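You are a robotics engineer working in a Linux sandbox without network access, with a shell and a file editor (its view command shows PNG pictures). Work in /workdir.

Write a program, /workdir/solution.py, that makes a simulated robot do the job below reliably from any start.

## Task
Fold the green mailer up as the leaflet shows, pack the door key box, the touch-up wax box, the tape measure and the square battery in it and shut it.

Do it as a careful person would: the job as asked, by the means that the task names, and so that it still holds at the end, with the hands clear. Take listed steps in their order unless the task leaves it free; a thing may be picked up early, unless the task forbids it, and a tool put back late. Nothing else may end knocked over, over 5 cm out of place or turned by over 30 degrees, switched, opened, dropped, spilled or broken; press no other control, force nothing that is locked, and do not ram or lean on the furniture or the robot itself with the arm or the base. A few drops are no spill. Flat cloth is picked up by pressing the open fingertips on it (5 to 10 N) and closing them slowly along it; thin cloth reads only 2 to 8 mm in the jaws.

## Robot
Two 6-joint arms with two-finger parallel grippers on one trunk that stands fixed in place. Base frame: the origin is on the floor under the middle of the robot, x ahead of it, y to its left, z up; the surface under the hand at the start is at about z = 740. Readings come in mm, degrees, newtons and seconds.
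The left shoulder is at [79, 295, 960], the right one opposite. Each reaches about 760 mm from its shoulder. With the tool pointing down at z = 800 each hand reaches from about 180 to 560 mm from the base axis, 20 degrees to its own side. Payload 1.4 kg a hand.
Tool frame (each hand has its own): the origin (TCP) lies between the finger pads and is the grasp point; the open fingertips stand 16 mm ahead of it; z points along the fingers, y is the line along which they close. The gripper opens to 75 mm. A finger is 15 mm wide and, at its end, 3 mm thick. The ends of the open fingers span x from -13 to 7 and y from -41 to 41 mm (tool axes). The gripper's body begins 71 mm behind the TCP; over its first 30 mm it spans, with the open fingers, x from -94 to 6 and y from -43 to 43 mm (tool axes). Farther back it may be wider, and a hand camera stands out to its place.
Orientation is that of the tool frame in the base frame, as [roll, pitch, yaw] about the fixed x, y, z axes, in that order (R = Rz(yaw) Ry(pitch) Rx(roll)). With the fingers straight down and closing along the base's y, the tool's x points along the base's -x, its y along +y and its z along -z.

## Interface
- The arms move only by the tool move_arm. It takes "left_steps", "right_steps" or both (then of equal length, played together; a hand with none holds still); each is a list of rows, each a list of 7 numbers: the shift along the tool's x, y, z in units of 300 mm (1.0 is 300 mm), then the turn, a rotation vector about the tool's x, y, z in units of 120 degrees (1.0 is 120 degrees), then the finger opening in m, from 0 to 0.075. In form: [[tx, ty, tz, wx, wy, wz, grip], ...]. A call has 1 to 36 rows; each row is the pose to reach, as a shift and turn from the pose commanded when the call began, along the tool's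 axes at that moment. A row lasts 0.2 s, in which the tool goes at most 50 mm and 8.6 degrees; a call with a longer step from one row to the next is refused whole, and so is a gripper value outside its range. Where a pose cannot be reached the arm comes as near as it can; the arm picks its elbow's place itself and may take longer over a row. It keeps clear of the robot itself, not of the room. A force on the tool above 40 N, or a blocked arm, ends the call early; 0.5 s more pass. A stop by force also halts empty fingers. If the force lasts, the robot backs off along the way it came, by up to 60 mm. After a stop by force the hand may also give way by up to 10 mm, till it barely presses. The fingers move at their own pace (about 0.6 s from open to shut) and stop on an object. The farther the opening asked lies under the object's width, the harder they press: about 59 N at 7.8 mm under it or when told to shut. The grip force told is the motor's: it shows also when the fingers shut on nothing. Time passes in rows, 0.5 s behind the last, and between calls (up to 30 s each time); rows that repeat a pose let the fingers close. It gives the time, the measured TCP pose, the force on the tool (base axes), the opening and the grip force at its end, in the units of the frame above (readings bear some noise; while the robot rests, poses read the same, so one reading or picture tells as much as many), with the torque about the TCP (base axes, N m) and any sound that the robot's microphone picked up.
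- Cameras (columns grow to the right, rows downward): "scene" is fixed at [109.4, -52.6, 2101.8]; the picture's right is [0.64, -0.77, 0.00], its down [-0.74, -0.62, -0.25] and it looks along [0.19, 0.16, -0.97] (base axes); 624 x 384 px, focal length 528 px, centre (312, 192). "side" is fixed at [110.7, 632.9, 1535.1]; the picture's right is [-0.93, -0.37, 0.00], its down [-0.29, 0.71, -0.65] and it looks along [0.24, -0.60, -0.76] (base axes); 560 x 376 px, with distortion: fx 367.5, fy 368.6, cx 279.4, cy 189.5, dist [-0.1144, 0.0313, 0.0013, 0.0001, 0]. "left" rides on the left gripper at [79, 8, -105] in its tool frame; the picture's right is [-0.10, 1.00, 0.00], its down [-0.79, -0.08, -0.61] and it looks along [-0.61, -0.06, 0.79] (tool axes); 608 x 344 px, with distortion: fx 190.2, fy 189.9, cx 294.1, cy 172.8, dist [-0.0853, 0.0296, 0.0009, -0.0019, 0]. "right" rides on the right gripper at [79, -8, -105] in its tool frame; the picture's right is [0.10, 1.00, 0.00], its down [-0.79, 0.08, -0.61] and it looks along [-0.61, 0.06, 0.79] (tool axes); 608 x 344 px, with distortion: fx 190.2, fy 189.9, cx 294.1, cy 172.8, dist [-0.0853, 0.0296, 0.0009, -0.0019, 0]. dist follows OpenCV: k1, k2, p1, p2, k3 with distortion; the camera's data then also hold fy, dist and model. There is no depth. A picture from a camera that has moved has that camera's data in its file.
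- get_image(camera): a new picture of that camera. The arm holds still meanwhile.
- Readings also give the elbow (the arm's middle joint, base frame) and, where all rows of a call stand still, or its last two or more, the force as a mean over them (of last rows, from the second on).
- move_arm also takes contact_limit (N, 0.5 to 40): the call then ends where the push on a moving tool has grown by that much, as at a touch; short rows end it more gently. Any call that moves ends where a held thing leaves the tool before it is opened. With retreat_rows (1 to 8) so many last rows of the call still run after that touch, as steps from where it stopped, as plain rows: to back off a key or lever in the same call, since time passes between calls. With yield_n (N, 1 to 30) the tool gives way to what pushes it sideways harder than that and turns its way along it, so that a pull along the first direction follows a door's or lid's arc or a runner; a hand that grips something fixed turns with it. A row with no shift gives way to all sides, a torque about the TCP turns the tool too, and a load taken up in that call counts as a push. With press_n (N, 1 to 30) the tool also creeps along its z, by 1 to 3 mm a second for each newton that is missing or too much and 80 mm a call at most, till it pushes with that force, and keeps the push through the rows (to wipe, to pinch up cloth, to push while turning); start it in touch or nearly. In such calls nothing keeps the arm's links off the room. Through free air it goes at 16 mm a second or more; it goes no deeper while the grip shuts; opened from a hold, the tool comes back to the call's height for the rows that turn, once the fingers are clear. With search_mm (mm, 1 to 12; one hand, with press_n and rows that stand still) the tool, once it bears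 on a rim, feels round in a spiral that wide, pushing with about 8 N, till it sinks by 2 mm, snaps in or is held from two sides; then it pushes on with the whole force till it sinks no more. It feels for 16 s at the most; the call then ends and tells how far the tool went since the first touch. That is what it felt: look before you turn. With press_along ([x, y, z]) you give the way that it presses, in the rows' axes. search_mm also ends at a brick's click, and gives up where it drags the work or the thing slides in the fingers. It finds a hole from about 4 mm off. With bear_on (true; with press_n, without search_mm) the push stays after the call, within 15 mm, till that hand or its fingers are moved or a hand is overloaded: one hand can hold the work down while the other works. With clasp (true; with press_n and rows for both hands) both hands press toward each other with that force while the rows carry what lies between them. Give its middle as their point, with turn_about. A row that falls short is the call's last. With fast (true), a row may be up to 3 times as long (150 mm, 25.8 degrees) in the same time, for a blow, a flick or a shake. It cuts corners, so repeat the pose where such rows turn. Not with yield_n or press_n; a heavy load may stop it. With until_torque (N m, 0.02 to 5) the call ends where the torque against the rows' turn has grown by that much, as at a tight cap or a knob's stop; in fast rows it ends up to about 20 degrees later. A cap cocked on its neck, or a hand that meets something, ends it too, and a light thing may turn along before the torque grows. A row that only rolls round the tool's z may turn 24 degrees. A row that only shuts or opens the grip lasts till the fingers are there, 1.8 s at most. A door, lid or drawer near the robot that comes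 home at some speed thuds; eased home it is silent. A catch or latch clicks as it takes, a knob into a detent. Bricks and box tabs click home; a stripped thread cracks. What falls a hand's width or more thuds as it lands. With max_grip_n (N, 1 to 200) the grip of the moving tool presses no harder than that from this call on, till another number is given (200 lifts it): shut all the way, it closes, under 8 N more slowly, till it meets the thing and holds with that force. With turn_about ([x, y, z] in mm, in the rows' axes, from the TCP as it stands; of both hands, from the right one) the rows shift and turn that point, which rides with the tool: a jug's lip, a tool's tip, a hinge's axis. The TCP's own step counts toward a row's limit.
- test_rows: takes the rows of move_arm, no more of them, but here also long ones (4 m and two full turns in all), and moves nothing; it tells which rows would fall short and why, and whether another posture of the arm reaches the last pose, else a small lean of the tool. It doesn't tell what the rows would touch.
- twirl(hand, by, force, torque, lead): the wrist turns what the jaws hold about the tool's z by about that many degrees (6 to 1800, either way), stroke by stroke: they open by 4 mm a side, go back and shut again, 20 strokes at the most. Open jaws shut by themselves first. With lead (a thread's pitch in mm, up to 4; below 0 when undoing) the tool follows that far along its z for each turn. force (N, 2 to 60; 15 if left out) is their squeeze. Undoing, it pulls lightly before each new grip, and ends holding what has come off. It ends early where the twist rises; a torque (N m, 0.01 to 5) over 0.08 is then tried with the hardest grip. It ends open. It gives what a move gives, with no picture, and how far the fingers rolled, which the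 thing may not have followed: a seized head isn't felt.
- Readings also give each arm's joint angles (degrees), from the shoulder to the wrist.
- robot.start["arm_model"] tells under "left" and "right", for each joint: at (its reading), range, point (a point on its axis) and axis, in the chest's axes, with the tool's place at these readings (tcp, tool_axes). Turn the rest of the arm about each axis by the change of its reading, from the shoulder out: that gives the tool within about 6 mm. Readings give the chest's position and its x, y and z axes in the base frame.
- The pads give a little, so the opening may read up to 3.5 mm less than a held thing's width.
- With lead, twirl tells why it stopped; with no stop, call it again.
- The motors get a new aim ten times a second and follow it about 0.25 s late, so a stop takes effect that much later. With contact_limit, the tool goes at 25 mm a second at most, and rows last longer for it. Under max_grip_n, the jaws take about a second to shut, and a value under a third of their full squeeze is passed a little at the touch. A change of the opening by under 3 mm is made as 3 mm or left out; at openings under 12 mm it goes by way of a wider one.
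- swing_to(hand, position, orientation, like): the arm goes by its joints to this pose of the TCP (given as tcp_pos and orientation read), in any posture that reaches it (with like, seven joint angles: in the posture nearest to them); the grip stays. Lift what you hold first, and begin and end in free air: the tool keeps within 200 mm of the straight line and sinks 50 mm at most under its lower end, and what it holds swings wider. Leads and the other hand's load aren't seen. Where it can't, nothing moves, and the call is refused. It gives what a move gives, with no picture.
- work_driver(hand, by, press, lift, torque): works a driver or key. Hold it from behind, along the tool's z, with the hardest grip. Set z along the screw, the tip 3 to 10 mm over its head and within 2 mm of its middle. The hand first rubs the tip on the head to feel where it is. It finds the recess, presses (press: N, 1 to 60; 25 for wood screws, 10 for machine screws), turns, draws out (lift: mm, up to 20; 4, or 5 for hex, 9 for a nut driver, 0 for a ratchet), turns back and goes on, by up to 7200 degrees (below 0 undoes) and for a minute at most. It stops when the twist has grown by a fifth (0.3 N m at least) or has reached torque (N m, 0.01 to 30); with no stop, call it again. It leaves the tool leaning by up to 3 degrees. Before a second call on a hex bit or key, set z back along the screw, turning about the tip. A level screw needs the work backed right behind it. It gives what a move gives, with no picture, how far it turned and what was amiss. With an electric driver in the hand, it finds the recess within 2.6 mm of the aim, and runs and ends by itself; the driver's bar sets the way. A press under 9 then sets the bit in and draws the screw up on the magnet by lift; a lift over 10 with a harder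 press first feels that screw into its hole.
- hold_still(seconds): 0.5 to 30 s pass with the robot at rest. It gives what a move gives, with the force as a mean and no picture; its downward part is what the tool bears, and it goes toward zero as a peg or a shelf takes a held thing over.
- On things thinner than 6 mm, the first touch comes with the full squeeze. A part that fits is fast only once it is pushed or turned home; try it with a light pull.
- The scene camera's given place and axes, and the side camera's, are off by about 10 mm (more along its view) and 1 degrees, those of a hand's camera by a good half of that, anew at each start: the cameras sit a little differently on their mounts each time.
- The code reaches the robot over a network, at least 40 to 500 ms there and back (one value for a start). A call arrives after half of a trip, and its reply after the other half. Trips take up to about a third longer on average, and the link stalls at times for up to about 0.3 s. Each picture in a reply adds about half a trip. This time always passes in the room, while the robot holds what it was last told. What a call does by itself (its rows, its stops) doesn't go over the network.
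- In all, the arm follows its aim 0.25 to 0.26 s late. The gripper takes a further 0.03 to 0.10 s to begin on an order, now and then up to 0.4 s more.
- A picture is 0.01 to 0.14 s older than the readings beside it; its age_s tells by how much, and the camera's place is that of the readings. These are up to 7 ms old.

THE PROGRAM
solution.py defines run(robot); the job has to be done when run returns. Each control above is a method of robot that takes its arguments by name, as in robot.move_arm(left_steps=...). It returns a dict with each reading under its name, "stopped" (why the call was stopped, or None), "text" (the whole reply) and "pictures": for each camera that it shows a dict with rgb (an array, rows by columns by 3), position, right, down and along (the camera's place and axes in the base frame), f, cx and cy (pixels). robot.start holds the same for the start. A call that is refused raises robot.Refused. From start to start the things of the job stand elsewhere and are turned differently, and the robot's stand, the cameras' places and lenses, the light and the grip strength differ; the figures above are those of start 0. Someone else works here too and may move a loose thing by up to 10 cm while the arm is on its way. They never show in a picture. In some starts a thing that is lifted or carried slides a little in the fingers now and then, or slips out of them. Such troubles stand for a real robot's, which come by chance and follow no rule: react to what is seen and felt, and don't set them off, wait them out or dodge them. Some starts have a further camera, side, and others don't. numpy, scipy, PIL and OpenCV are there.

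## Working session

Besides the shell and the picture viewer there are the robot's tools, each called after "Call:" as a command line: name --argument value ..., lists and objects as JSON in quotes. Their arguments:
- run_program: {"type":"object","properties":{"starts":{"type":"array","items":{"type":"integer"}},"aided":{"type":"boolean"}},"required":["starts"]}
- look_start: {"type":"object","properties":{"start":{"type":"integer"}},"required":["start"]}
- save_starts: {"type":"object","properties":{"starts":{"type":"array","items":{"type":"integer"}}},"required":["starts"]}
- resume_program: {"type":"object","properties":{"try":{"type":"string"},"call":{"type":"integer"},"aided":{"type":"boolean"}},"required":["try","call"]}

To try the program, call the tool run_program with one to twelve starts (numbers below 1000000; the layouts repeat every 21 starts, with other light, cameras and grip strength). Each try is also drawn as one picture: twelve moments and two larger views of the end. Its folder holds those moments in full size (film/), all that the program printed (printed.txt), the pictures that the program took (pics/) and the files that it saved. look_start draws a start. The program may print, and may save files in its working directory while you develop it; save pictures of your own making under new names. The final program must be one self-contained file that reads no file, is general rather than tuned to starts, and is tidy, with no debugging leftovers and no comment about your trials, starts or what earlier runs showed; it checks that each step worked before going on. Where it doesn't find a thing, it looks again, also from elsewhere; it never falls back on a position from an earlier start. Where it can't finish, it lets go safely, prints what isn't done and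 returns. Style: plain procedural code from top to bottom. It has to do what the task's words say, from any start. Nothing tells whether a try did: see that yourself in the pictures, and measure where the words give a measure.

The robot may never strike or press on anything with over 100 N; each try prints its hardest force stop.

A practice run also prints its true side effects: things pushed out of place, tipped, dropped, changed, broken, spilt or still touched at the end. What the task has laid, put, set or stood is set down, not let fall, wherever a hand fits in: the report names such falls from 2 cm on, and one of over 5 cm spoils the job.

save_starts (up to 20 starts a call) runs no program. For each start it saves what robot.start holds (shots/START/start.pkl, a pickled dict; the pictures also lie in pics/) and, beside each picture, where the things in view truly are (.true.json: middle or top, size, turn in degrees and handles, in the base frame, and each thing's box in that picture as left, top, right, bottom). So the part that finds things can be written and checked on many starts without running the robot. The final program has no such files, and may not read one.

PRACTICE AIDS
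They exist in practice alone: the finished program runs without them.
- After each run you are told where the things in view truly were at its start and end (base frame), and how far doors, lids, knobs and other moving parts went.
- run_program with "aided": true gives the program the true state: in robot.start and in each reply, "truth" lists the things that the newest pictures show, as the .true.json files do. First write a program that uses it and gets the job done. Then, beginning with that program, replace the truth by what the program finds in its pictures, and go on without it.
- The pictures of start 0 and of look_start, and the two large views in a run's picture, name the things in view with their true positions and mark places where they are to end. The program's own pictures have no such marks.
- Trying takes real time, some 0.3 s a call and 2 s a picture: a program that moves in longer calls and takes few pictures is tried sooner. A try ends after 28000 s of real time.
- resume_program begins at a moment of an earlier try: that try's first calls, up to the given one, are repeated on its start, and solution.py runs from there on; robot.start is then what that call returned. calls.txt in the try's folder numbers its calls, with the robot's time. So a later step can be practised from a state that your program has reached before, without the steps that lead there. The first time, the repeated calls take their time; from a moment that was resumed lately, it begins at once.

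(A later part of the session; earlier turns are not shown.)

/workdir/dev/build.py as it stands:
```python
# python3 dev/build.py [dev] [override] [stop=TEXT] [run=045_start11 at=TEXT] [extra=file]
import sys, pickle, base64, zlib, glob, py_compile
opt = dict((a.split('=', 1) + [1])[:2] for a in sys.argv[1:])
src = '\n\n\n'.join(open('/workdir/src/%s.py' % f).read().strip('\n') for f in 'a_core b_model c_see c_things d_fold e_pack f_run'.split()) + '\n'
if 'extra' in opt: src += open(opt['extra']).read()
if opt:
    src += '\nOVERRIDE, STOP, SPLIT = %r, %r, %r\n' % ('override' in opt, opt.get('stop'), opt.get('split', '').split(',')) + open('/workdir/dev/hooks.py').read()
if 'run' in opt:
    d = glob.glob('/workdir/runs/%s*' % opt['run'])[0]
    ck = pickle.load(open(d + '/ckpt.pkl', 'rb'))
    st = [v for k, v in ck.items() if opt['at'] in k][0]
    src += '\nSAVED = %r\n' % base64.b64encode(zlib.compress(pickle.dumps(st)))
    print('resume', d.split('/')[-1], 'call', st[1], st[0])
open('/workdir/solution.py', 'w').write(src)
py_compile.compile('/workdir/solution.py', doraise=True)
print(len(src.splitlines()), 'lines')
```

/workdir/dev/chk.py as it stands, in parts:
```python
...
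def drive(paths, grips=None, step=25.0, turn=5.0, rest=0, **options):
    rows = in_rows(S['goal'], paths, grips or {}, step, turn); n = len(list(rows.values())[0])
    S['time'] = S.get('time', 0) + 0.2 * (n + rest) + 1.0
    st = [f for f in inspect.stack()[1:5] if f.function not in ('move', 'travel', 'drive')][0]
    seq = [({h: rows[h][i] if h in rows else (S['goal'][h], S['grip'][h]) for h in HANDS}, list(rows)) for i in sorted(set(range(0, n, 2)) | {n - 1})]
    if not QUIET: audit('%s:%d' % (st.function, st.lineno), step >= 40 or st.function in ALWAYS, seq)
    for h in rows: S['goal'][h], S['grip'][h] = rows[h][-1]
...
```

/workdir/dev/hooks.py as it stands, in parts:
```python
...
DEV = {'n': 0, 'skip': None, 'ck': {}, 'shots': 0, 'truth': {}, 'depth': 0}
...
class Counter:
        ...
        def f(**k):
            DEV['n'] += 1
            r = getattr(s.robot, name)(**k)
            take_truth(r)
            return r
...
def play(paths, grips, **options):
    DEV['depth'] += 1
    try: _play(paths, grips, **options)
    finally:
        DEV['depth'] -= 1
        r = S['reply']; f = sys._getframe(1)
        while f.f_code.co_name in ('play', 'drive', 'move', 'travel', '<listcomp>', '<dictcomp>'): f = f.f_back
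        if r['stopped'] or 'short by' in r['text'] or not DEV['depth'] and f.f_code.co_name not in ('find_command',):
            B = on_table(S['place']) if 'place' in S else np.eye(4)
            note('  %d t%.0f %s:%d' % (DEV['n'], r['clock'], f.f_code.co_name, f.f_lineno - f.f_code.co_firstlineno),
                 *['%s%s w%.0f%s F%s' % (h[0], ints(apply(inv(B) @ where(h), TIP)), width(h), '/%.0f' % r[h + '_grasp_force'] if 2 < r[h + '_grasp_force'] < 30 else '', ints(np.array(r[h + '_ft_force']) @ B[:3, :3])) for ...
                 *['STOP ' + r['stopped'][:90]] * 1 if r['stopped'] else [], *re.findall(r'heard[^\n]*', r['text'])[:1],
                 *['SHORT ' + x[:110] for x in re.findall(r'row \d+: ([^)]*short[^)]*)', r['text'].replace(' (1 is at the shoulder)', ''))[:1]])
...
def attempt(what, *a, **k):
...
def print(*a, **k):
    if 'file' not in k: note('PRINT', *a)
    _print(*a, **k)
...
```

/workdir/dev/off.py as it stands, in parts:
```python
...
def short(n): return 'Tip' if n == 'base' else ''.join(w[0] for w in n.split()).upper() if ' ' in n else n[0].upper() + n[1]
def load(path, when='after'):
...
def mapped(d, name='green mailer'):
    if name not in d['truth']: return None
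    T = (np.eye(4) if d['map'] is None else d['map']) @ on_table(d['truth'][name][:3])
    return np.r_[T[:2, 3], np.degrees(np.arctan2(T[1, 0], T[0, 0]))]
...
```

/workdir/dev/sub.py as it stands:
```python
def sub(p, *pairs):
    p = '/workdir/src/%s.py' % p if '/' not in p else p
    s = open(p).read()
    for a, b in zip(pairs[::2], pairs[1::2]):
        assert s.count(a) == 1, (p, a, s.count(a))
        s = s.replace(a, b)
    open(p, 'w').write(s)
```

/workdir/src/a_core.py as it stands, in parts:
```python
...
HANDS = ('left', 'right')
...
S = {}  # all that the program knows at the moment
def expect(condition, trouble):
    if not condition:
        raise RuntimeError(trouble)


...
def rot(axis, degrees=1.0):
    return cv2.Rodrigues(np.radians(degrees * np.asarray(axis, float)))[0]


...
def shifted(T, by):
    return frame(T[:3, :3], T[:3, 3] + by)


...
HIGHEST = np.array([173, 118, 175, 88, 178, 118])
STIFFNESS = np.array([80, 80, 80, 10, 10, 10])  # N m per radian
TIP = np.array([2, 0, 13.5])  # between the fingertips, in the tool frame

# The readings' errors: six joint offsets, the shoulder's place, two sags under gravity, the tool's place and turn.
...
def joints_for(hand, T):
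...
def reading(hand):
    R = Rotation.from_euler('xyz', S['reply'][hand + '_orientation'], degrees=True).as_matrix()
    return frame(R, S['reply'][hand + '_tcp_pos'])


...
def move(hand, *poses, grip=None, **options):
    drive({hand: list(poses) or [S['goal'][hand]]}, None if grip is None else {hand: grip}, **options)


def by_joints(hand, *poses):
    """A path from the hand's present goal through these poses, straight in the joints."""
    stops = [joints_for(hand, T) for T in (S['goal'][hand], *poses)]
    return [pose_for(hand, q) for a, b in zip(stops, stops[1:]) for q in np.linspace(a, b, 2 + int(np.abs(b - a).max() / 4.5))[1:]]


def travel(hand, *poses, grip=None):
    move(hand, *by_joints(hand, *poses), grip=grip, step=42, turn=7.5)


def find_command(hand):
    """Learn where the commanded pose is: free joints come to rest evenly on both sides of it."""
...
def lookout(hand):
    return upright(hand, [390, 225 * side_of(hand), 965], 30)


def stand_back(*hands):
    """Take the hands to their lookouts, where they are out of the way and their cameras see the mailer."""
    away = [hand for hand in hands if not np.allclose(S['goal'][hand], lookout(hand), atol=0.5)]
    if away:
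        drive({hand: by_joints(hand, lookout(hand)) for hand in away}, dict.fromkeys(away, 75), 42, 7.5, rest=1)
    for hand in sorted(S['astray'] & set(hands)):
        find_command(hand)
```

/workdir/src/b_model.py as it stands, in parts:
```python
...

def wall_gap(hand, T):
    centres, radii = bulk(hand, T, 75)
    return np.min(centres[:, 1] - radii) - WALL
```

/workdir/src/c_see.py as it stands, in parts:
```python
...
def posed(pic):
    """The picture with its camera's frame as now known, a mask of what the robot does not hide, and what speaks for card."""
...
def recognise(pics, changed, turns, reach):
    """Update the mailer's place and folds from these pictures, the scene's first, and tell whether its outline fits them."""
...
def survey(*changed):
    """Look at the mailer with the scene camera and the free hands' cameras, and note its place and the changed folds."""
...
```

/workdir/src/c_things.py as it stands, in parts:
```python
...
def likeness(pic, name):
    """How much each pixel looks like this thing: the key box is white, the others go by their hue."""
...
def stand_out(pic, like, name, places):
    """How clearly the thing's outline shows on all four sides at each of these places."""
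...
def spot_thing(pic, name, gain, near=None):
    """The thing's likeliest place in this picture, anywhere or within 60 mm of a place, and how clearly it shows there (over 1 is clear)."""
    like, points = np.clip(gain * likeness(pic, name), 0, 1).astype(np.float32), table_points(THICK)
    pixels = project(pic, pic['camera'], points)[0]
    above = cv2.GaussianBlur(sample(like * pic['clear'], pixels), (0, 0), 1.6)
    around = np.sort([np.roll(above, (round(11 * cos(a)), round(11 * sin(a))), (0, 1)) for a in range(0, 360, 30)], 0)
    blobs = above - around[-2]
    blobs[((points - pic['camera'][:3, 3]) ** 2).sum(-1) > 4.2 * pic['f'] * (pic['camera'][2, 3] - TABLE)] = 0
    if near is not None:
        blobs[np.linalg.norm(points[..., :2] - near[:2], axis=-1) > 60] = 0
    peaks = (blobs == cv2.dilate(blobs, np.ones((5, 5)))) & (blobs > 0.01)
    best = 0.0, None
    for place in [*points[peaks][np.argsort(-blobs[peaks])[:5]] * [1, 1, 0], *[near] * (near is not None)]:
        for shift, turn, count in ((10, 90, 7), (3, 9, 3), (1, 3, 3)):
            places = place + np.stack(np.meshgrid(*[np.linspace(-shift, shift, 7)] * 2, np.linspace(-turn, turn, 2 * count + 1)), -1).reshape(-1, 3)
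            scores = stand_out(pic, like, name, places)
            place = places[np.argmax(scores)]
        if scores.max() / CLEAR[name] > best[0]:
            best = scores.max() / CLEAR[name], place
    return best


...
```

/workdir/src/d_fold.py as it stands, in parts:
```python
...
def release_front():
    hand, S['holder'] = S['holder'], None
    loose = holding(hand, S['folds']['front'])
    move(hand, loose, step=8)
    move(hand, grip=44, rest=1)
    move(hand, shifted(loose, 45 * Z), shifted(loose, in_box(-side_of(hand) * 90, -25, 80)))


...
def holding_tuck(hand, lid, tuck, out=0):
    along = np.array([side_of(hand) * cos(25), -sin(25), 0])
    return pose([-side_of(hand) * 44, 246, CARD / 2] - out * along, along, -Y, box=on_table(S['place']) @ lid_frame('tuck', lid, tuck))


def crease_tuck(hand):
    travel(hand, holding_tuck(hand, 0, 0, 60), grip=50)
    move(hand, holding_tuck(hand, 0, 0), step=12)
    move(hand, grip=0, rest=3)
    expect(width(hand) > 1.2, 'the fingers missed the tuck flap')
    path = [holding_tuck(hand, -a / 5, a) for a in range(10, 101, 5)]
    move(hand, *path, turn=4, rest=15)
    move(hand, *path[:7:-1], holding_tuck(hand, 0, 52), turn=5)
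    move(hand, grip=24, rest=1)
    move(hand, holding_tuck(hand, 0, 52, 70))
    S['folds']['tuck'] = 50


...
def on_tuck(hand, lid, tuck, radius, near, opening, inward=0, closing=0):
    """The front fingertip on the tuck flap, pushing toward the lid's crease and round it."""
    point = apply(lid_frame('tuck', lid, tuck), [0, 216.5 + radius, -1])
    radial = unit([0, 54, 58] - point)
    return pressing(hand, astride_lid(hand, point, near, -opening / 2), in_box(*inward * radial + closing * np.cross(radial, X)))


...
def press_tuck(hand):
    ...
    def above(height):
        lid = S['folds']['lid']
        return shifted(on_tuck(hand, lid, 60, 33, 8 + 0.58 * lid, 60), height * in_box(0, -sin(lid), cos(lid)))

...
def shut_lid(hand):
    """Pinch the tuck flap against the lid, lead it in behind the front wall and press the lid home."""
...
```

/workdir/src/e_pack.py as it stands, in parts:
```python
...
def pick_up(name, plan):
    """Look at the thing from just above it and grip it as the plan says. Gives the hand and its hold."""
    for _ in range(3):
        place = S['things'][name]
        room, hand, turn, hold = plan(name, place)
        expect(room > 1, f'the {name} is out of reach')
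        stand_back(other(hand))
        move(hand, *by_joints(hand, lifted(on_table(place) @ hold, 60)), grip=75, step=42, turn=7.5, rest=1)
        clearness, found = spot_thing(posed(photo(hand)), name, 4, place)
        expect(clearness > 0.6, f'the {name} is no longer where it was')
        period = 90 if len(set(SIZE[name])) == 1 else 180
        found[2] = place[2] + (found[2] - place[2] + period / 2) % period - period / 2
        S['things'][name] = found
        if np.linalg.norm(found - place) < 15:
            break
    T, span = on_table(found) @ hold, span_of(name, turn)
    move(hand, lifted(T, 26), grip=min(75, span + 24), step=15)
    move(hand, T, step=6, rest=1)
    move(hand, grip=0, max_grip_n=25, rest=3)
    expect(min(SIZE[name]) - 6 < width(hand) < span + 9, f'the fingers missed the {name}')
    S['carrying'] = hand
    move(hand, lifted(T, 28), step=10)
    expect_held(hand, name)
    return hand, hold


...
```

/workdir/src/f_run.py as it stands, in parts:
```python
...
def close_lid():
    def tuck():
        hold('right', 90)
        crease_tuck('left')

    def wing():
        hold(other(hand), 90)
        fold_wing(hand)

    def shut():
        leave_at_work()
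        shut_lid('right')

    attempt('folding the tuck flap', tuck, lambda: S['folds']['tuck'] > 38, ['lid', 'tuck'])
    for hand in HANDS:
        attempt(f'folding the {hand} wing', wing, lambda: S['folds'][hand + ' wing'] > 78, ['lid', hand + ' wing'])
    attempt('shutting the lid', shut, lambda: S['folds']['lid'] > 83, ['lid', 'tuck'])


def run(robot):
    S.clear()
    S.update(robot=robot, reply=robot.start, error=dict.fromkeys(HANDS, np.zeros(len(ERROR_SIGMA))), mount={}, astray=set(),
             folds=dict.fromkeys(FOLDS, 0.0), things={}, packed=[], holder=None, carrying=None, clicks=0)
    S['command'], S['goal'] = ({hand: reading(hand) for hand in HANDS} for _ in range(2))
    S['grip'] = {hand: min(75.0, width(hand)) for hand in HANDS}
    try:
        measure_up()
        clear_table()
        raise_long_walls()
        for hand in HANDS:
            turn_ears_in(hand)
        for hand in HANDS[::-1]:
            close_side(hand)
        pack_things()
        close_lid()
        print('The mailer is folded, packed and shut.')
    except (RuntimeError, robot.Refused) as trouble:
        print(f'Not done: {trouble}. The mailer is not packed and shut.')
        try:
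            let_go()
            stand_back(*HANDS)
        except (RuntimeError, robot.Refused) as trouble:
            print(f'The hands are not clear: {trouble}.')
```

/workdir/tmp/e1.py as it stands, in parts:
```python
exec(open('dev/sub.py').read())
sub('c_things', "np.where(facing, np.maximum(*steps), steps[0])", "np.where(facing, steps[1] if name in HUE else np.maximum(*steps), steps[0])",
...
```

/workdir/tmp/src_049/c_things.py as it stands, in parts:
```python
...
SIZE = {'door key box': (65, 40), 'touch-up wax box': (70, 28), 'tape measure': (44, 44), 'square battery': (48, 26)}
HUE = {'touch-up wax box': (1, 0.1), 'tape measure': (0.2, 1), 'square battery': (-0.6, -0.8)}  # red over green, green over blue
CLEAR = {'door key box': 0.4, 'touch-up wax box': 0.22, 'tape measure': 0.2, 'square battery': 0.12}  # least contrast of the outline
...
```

```bash
cd /workdir; python3 - <<'E'
exec(open('dev/sub.py').read())
sub('a_core', """    for hand in sorted(S['astray'] & set(hands)):
        find_command(hand)
""", """    for hand in hands:
        lag = joints_for(hand, S['command'][hand]) - joints_for(hand, reading(hand))
        if hand in S['astray'] or np.any(np.abs(lag) > MOST_LAG):
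            find_command(hand)
""", "STIFFNESS = np.array([80, 80, 80, 10, 10, 10])  # N m per radian\n", "STIFFNESS = np.array([80, 80, 80, 10, 10, 10])  # N m per radian\nMOST_LAG = np.array([1, 2, 2, 1.6, 1.7, 1.6])  # how far friction may keep a free joint from its command\n")
sub('b_model', "\n\n\n\n\ndef wall_gap", "\n\n\ndef wall_gap")
sub('d_fold', """        lid = S['folds']['lid']
        return shifted(on_tuck(hand, lid, 60, 33, 8 + 0.58 * lid, 60),""", """        lid, tuck = S['folds']['lid'], np.clip(S['folds']['tuck'] + 8, 45, 60)
        return shifted(on_tuck(hand, lid, tuck, 30, 8 + 0.58 * lid, 60),""",
"""    travel(hand, holding_tuck(hand, 0, 0, 60), grip=50)
    move(hand, holding_tuck(hand, 0, 0), step=12)
""", """    start = max(0, S['folds']['tuck'])
    travel(hand, holding_tuck(hand, 0, start, 60), grip=50)
    move(hand, holding_tuck(hand, 0, start), step=12)
""", """    move(hand, *path, turn=4, rest=15)
""", """    move(hand, *path[int(start / 5):], turn=4, rest=15)
""")
sub('e_pack', """name, 4, place)
        expect(clearness > 0.6, f'the {name} is no longer where it was')
""", """name, 4 if name in HUE else 2, place)
        if clearness < 0.6:  # glare can hide it from close by: go on only if it has been found here anew
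            found, doubted, S['doubted'] = place.copy(), S['doubted'], place[:2]
            expect(np.linalg.norm(place[:2] - doubted) < 10, f'the {name} is no longer where it was')
""")
sub('f_run', """    attempt('folding the tuck flap', tuck, lambda: S['folds']['tuck'] > 38, ['lid', 'tuck'])
    for hand in HANDS:
        attempt(f'folding the {hand} wing', wing, lambda: S['folds'][hand + ' wing'] > 78, ['lid', hand + ' wing'])
    attempt('shutting the lid', shut, lambda: S['folds']['lid'] > 83, ['lid', 'tuck'])
""", """    for least in (78, 60):  # the second round mends what a look with both hands finds amiss
        attempt('folding the tuck flap', tuck, lambda: S['folds']['tuck'] > least / 2, ['lid', 'tuck'])
        for hand in HANDS:
            attempt(f'folding the {hand} wing', wing, lambda: S['folds'][hand + ' wing'] > least, ['lid', hand + ' wing'])
        if S['holder']:
            release_front()
            survey('lid', 'tuck', *wings)
    attempt('shutting the lid', shut, lambda: S['folds']['lid'] > 83, ['lid', 'tuck', *wings])
    expect(min(S['folds'][name] for name in wings) > 45, 'a wing has stayed outside')
""", """        shut_lid('right')

""", """        shut_lid('right')

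    wings = [hand + ' wing' for hand in HANDS]
""", "things={}, packed=[],", "things={}, doubted=0, packed=[],")
E
cat > tmp/s6.py <<'E'
import os,re; os.environ['OMP_NUM_THREADS']=os.environ['OPENBLAS_NUM_THREADS']='1'
exec(open('/workdir/dev/off.py').read()); cv2.setNumThreads(1)
def one(f):
    d=load(f,'before')
    if 'tuck' not in d['changed'] and 'left wing' not in d['changed'] and 'right wing' not in d['changed'] and S['folds']['right wing']<40: return
    if len(d['pics'])!=3 or S['folds']['right wing']<40: return
    pics=[posed(p) for p in d['pics']]
    b=dict(S['folds'])
    ok=recognise(pics,('lid','tuck','left wing','right wing'),range(-24,25,4),130)
    return '%s %s '%(f[5:],ok)+' '.join('%s=%.0f>%.0f/%.0f'%(short(n),b[n],S['folds'][n],d['truth'].get(n,0)) for n in ('lid','tuck','left wing','right wing'))
from multiprocessing import Pool
fs=[f for f in sorted(glob.glob('runs/05[03]_*/survey_*')+glob.glob('runs/049_*/survey_*')) if int(f[-8:-4])>400]
with Pool(2) as p: R=p.map(one,fs,4)
print('\n'.join(r for r in R if r))
E
time python3 tmp/s6.py
```

```text
049_start1/survey_0497.pkl True Li=-2>-2/-1 Tu=50>49/51 LW=95>94/90 RW=90>93/89
049_start1/survey_0515.pkl True Li=-2>2/2 Tu=50>57/59 LW=95>93/90 RW=90>92/89
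049_start1/survey_0545.pkl True Li=91>92/90 Tu=89>85/89 LW=95>95/90 RW=90>90/89
049_start12/survey_0523.pkl True Li=-1>-1/-1 Tu=50>50/52 LW=89>102/98 RW=96>97/91
049_start12/survey_0558.pkl True Li=91>84/92 Tu=89>90/88 LW=89>90/94 RW=96>95/91
049_start15/survey_0564.pkl True Li=-3>-2/-1 Tu=52>51/52 LW=100>96/93 RW=90>95/93
049_start15/survey_0594.pkl True Li=91>92/91 Tu=89>85/88 LW=100>100/93 RW=90>90/93
049_start4/survey_0543.pkl True Li=-3>-3/-1 Tu=54>56/53 LW=96>94/90 RW=90>92/89
049_start4/survey_0573.pkl True Li=91>91/91 Tu=89>86/89 LW=96>95/90 RW=90>90/89
049_start7/survey_0519.pkl True Li=-4>-2/-1 Tu=55>55/54 LW=97>97/95 RW=91>92/90
049_start7/survey_0537.pkl True Li=-4>2/2 Tu=55>58/59 LW=97>97/95 RW=91>93/90
049_start7/survey_0555.pkl True Li=2>2/2 Tu=58>62/63 LW=97>96/95 RW=91>91/90
049_start7/survey_0573.pkl True Li=3>3/2 Tu=61>62/63 LW=97>97/95 RW=91>90/90
049_start8/survey_0496.pkl True Li=-3>-2/-1 Tu=51>51/51 LW=90>96/91 RW=102>100/96
049_start8/survey_0526.pkl True Li=91>93/91 Tu=89>84/89 LW=90>90/91 RW=102>60/96
050_start0/survey_0502.pkl True Li=-3>-2/-1 Tu=54>53/55 LW=94>95/92 RW=92>98/93
050_start0/survey_0532.pkl True Li=91>90/91 Tu=89>86/88 LW=94>95/92 RW=92>90/93
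050_start10/survey_0511.pkl True Li=-2>-1/-1 Tu=49>49/50 LW=98>97/92 RW=91>102/94
050_start10/survey_0541.pkl True Li=91>93/91 Tu=89>84/88 LW=98>100/90 RW=91>90/94
050_start13/survey_0548.pkl True Li=-2>-2/-1 Tu=51>50/51 LW=90>95/88 RW=97>97/92
050_start13/survey_0583.pkl True Li=91>91/92 Tu=89>86/88 LW=90>90/89 RW=97>95/92
050_start16/survey_0498.pkl True Li=-1>-0/-1 Tu=52>51/53 LW=101>99/93 RW=91>96/93
050_start16/survey_0528.pkl True Li=91>89/91 Tu=89>87/89 LW=101>100/93 RW=91>90/93
050_start2/survey_0557.pkl True Li=-2>-2/-1 Tu=53>51/53 LW=83>97/93 RW=89>101/96
050_start2/survey_0587.pkl True Li=91>85/92 Tu=89>91/88 LW=83>85/92 RW=89>89/89
050_start20/survey_0510.pkl True Li=-2>-2/-2 Tu=46>53/55 LW=90>101/96 RW=100>98/94
050_start20/survey_0540.pkl True Li=91>91/91 Tu=89>86/88 LW=90>90/96 RW=100>100/94
050_start3/survey_0511.pkl True Li=-3>-2/-1 Tu=55>54/53 LW=99>96/93 RW=90>93/90
050_start3/survey_0541.pkl True Li=91>90/91 Tu=89>87/88 LW=99>100/93 RW=90>90/89
050_start6/survey_0503.pkl True Li=-2>-1/-1 Tu=53>51/54 LW=90>98/90 RW=104>101/96
050_start6/survey_0533.pkl True Li=91>91/91 Tu=89>85/89 LW=90>90/90 RW=104>105/96
050_start9/survey_0487.pkl True Li=-3>-2/-1 Tu=54>53/52 LW=90>96/93 RW=99>100/94
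050_start9/survey_0517.pkl True Li=91>93/92 Tu=89>84/88 LW=90>90/93 RW=99>100/94
053_start14/survey_0496.pkl True Li=-2>-3/-1 Tu=40>128/41 LW=99>90/88 RW=95>101/92
053_start14/survey_0514.pkl True Li=-2>-2/-1 Tu=40>130/45 LW=99>90/88 RW=95>96/92
053_start14/survey_0544.pkl True Li=91>96/91 Tu=89>90/88 LW=99>100/89 RW=95>95/92
053_start18/survey_0471.pkl True Li=-2>-2/-1 Tu=52>52/54 LW=98>95/94 RW=91>93/89
053_start18/survey_0501.pkl True Li=91>85/91 Tu=89>91/88 LW=98>99/94 RW=91>90/89
053_start19/survey_0494.pkl True Li=1>-2/-0 Tu=53>50/49 LW=93>9/9 RW=90>92/87
053_start19/survey_0524.pkl True Li=91>78/77 Tu=89>93/100 LW=93>-18/-18 RW=90>89/89
053_start19/survey_0554.pkl True Li=91>72/70 Tu=89>92/103 LW=93>-16/-14 RW=90>89/88
053_start19/survey_0563.pkl True Li=72>76/75 Tu=93>90/101 LW=93>-16/-16 RW=90>90/88
053_start7/survey_0555.pkl True Li=-3>-2/-1 Tu=55>54/54 LW=99>97/95 RW=91>95/91
053_start7/survey_0585.pkl True Li=91>91/91 Tu=89>86/88 LW=99>100/95 RW=91>90/91
real	0m39.642s
user	1m12.564s
sys	0m2.904s
```

```bash
cd /workdir; python3 - <<'E'
exec(open('dev/sub.py').read())
sub('f_run', "S['folds']['lid'] > 83", "S['folds']['lid'] > 81", "for name in wings) > 45", "for name in wings) > 25")
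E
cat > tmp/s5.py <<'E'
import os,re; os.environ['OMP_NUM_THREADS']=os.environ['OPENBLAS_NUM_THREADS']='1'
exec(open('/workdir/dev/off.py').read()); cv2.setNumThreads(1)
def one(f):
    d=load(f); n=d['name']; t=mapped(d,n); p=posed(d['pics'][-1]); per=90 if n=='tape measure' else 180
    g=4 if n in HUE else 2
    c,q=spot_thing(p,n,g,d['near']); e=rot(Z,-t[2])@np.r_[q[:2]-t[:2],0]
    like=np.clip(g * likeness(p, n), 0, 1).astype(np.float32)
    places=t[:3]+np.stack(np.meshgrid(*[np.linspace(-4,4,9)]*2,np.linspace(-4,4,5)),-1).reshape(-1,3)
    return f,n,np.linalg.norm(d['near'][:2]-t[:2]),(c,abs(e[0]),abs(e[1]),(q[2]-t[2]+per/2)%per-per/2,stand_out(p,like,n,places).max()/CLEAR[n])
from multiprocessing import Pool
with Pool(2) as p: R=p.map(one,sorted(glob.glob('runs/05[03-9]_*/spot_*')+glob.glob('runs/049_*/spot_*')),4)
for n in SIZE:
    A=np.array([r[3] for r in R if r[1]==n and r[2]<60]); print(n,len(A),' min clear',A[:,0].min(0).round(1),'rms',np.sqrt((A[:,1:4]**2).mean(0)),'max',np.abs(A[:,1:4]).max(0))
for r in R:
    if r[2]<60 and (abs(r[3][3])>6 or max(r[3][1:3])>4 or r[3][0]<1): print(r[0],r[1],np.array(r[3]))
E
time python3 tmp/s5.py
```

```text
door key box 39  min clear 1.6 rms [3.8 2.2 0.7] max [11.2  4.6  1.8]
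touch-up wax box 48  min clear 0.8 rms [3.2 2.6 0.7] max [8.5 5.7 1.6]
tape measure 50  min clear 1.8 rms [2.8 2.2 5.3] max [ 6.2  5.  29.8]
square battery 47  min clear 3.1 rms [3.  2.1 1.4] max [7.7 4.9 4.7]
runs/049_start1/spot_0358.pkl door key box [2.4 4.6 2.6 1.3 2.3]
runs/049_start1/spot_0378.pkl touch-up wax box [3.3 5.9 4.  1.3 2.8]
runs/049_start1/spot_0398.pkl tape measure [3.9 4.5 2.7 1.3 3.8]
runs/049_start12/spot_0398.pkl touch-up wax box [3.7 0.3 4.4 1.6 3.7]
runs/049_start15/spot_0073.pkl square battery [3.5 7.7 1.4 0.5 2.6]
runs/049_start15/spot_0467.pkl tape measure [ 3.2  6.2  4.3 -0.8  2.7]
runs/049_start20/spot_0079.pkl square battery [ 6.8  4.2  3.1 -0.7  6.7]
runs/049_start8/spot_0379.pkl tape measure [ 3.6  4.9  3.5 -1.1  3.4]
runs/049_start8/spot_0399.pkl square battery [6.8 7.  0.1 0.2 5. ]
runs/050_start0/spot_0385.pkl touch-up wax box [3.3 6.  2.2 0.1 2.6]
runs/050_start0/spot_0405.pkl tape measure [3.6 5.7 1.7 3.1 3.3]
runs/050_start0/spot_0425.pkl square battery [ 6.8  1.2  4.7 -0.9  6.7]
runs/050_start10/spot_0356.pkl door key box [2.2 1.4 4.2 0.6 2.1]
runs/050_start10/spot_0376.pkl touch-up wax box [1.1 4.  4.4 0.6 1.1]
runs/050_start10/spot_0378.pkl touch-up wax box [0.8 3.3 4.4 1.6 0.7]
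runs/050_start10/spot_0418.pkl square battery [ 6.7  4.3  2.6 -0.8  6.4]
runs/050_start16/spot_0361.pkl door key box [2.2 6.  1.9 0.8 1.6]
runs/050_start16/spot_0381.pkl touch-up wax box [ 3.6  0.2  4.9 -0.1  3.5]
runs/050_start20/spot_0361.pkl touch-up wax box [ 3.3  4.7  3.9 -0.6  2.9]
runs/050_start20/spot_0377.pkl touch-up wax box [3.8 7.8 1.8 1.  1.6]
runs/050_start20/spot_0433.pkl square battery [6.4 4.4 1.2 0.9 6.3]
runs/050_start3/spot_0358.pkl door key box [2.5 5.3 4.6 0.7 1.5]
runs/050_start3/spot_0374.pkl door key box [2.2 6.7 1.2 0.2 1.3]
runs/050_start3/spot_0394.pkl touch-up wax box [3.6 4.  1.6 0.2 3.6]
runs/050_start3/spot_0414.pkl tape measure [3.1 4.3 2.4 1.2 3. ]
runs/050_start3/spot_0434.pkl square battery [ 7.   4.1  2.8 -0.8  7. ]
runs/050_start5/spot_0044.pkl touch-up wax box [ 4.1  4.2  0.1 -0.3  4.1]
runs/050_start5/spot_0076.pkl tape measure [ 2.   0.3  2.  18.7  3.4]
runs/050_start6/spot_0080.pkl square battery [ 4.9  4.2  1.1 -0.   4.9]
runs/050_start6/spot_0350.pkl door key box [ 2.5  6.   2.4 -0.7  1.7]
runs/050_start6/spot_0386.pkl touch-up wax box [3.9 4.4 4.1 0.4 3.9]
runs/050_start9/spot_0350.pkl door key box [ 2.  11.2  1.3  0.   1. ]
runs/050_start9/spot_0370.pkl touch-up wax box [2.  8.5 5.7 1.2 0.7]
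runs/050_start9/spot_0390.pkl tape measure [3.2 4.4 0.1 1.6 3.2]
runs/050_start9/spot_0410.pkl square battery [6.7 4.4 2.1 1.2 6.6]
runs/053_start17/spot_0056.pkl touch-up wax box [3.9 4.  1.2 0.5 3.9]
runs/053_start17/spot_0358.pkl door key box [1.7 4.5 1.3 0.8 1.7]
runs/053_start17/spot_0366.pkl door key box [1.7 4.5 1.3 0.8 1.7]
runs/053_start17/spot_0374.pkl door key box [1.7 4.8 0.9 0.8 1.6]
runs/053_start17/spot_0382.pkl door key box [1.7 4.5 1.3 1.8 1.7]
runs/053_start18/spot_0374.pkl tape measure [3.6 4.3 3.5 1.2 3.6]
runs/053_start18/spot_0394.pkl square battery [6.  5.6 4.9 0.2 5.2]
runs/053_start19/spot_0389.pkl tape measure [ 3.6  3.5  5.  -1.1  3.4]
runs/053_start5/spot_0044.pkl touch-up wax box [ 4.1  4.5  0.3 -0.2  3.9]
runs/053_start5/spot_0076.pkl tape measure [ 1.8  0.6  2.9 29.8  3.4]
runs/053_start7/spot_0044.pkl door key box [ 2.1  4.3  0.2 -0.8  2. ]
runs/053_start7/spot_0418.pkl door key box [ 1.9  4.8  3.8 -0.8  1.7]
real	0m19.603s
user	0m35.004s
sys	0m3.008s
```

```bash
cd /workdir; python3 - <<'E'
exec(open('dev/sub.py').read())
sub('c_things', "((10, 90, 7), (3, 9, 3), (1, 3, 3))", "((10, 90, 7), (6, 45, 9), (3, 6, 2), (1, 3, 3))")
sub('/workdir/dev/hooks.py', """                 *['SHORT ' + x[:110] for x in re.findall(r'row \\d+: ([^)]*short[^)]*)', r['text'].replace(' (1 is at the shoulder)', ''))[:1]])""",
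"""                 *['SHORT ' + x[-90:] for x in re.findall(r'.{0,70}short by.{0,25}', r['text'].replace(' (1 is at the shoulder)', ''))[:1]])""",
"not DEV['depth'] and f.f_code.co_name not in ('find_command',)", "not DEV['depth']")
E
python3 tmp/s5.py | head -4;  python3 tmp/s5.py | grep "start5"; python3 tmp/c1.py > tmp/c1_after.txt 2>&1; diff tmp/c1_before.txt tmp/c1_after.txt; python3 dev/build.py dev
```

```text
door key box 39  min clear 1.6 rms [3.8 2.2 0.6] max [11.2  4.6  1.8]
touch-up wax box 48  min clear 0.8 rms [3.2 2.6 0.7] max [8.5 5.7 1.6]
tape measure 50  min clear 3.1 rms [2.8 2.2 2. ] max [6.2 5.  5.1]
square battery 47  min clear 3.1 rms [3.  2.1 1.4] max [7.7 4.9 4.7]
runs/050_start5/spot_0044.pkl touch-up wax box [ 4.1  4.2  0.1 -0.3  4.1]
runs/053_start5/spot_0044.pkl touch-up wax box [ 4.1  4.5  0.3 -0.2  3.9]
3,73c3,11
< overfold_long_walls right
< turn_mailer left
<    turn_mailer:172 (9 rows): L J6 2
<    turn_mailer:173 (3 rows): L J6 -16
<    turn_mailer:175 (3 rows): L J6 -6
< lift_front_edge left
< crease_long_walls left [379.  45. 180.]
< overfold_long_walls left
< turn_mailer right
<    turn_mailer:172 (9 rows): R J6 2
<    turn_mailer:173 (3 rows): R J6 -16
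<    turn_mailer:175 (3 rows): R J6 -6
< take_front right 83
< fold_ear left back
< fold_ear left front
< take_front left 83
< fold_ear right back
<    fold_ear:230 (3 rows): R w15~leaf 14
< fold_ear right front
< right_back_wall right
<    right_back_wall:266 (7 rows): R body~leaf 8
<    right_back_wall:267 (6 rows): R body~table 2
<    right_back_wall:269 (5 rows): R body~leaf 8
< get_under_flap right
< crease_wall_top right
<    crease_wall_top:286 (17 rows): R body~table 1
< right_back_wall right
<    right_back_wall:266 (7 rows): R body~leaf 8
<    right_back_wall:267 (6 rows): R body~table 2
<    right_back_wall:269 (5 rows): R body~leaf 8
< roll_side_wall right
< seat_side_wall right
<    seat_side_wall:307 (3 rows): pair 17
<    seat_side_wall:307 (4 rows): pair 17
<    seat_side_wall:308 (7 rows): pair 19
<    seat_side_wall:307 (4 rows): pair 18
<    seat_side_wall:308 (7 rows): pair 19
<    seat_side_wall:307 (4 rows): pair 16
<    seat_side_wall:308 (7 rows): pair 19
< press_side_wall right
<    press_side_wall:318 (8 rows): R body~table -4
< take_front right 90
< get_under_flap left
< crease_wall_top left
<    crease_wall_top:286 (17 rows): L body~table 1
< roll_side_wall left
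< seat_side_wall left
<    seat_side_wall:307 (2 rows): pair 2
<    seat_side_wall:308 (4 rows): pair 10
<    seat_side_wall:307 (3 rows): pair 4
<    seat_side_wall:308 (6 rows): pair 6
<    seat_side_wall:307 (4 rows): pair 13
<    seat_side_wall:308 (7 rows): pair 9
<    seat_side_wall:307 (4 rows): pair 16
<    seat_side_wall:308 (7 rows): pair 12
<    seat_side_wall:307 (4 rows): pair 11
<    seat_side_wall:308 (7 rows): pair 8
<    seat_side_wall:307 (4 rows): pair 18
<    seat_side_wall:308 (9 rows): pair 14
<    seat_side_wall:307 (4 rows): pair 18
<    seat_side_wall:308 (9 rows): pair 13
< press_side_wall left
<    press_side_wall:318 (8 rows): L body~table -4
< crease_tuck left
<    crease_tuck:346 (17 rows): L J3 3
<    crease_tuck:347 (8 rows): L J3 3
< fold_wing left
< take_front left 90
< fold_wing right
< shut_lid right
< 982.5999999999995
---
> Traceback (most recent call last):
>   File "/workdir/tmp/c1.py", line 8, in <module>
>     st(lift_front_edge,h); S['folds']['front']=16; st(crease_long_walls,h,np.array([379,y,yaw*1.])); back(); st(overfold_long_walls,h); back(); st(turn_mailer,other(h)); back()
>                                                                                                      ~~~~^^
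>   File "/workdir/tmp/c1.py", line 5, in back
>     def back(): stand_back(*[h for h in HANDS if h!=S['holder']])
>                 ~~~~~~~~~~^^^^^^^^^^^^^^^^^^^^^^^^^^^^^^^^^^^^^^^
>   File "<string>", line 301, in stand_back
> KeyError: 'command'
1787 lines
```

```bash
cd /workdir; cat >> dev/chk.py <<'E'
def stand_back(*hands):
    away = [hand for hand in hands if not np.allclose(S['goal'][hand], lookout(hand), atol=0.5)]
    if away: drive({hand: by_joints(hand, lookout(hand)) for hand in away}, dict.fromkeys(away, 75), 42, 7.5, rest=1)
E
python3 tmp/c1.py > tmp/c1_after.txt 2>&1; diff tmp/c1_before.txt tmp/c1_after.txt
```

```text
20c20
<    fold_ear:230 (3 rows): R w15~leaf 14
---
>    fold_ear:230 (4 rows): R body~leaf 11, R w15~leaf 13
67,68c67,68
<    crease_tuck:346 (17 rows): L J3 3
<    crease_tuck:347 (8 rows): L J3 3
---
>    crease_tuck:347 (17 rows): L J3 3
>    crease_tuck:348 (8 rows): L J3 3
73c73
< 982.5999999999995
---
> 983.9999999999993
```

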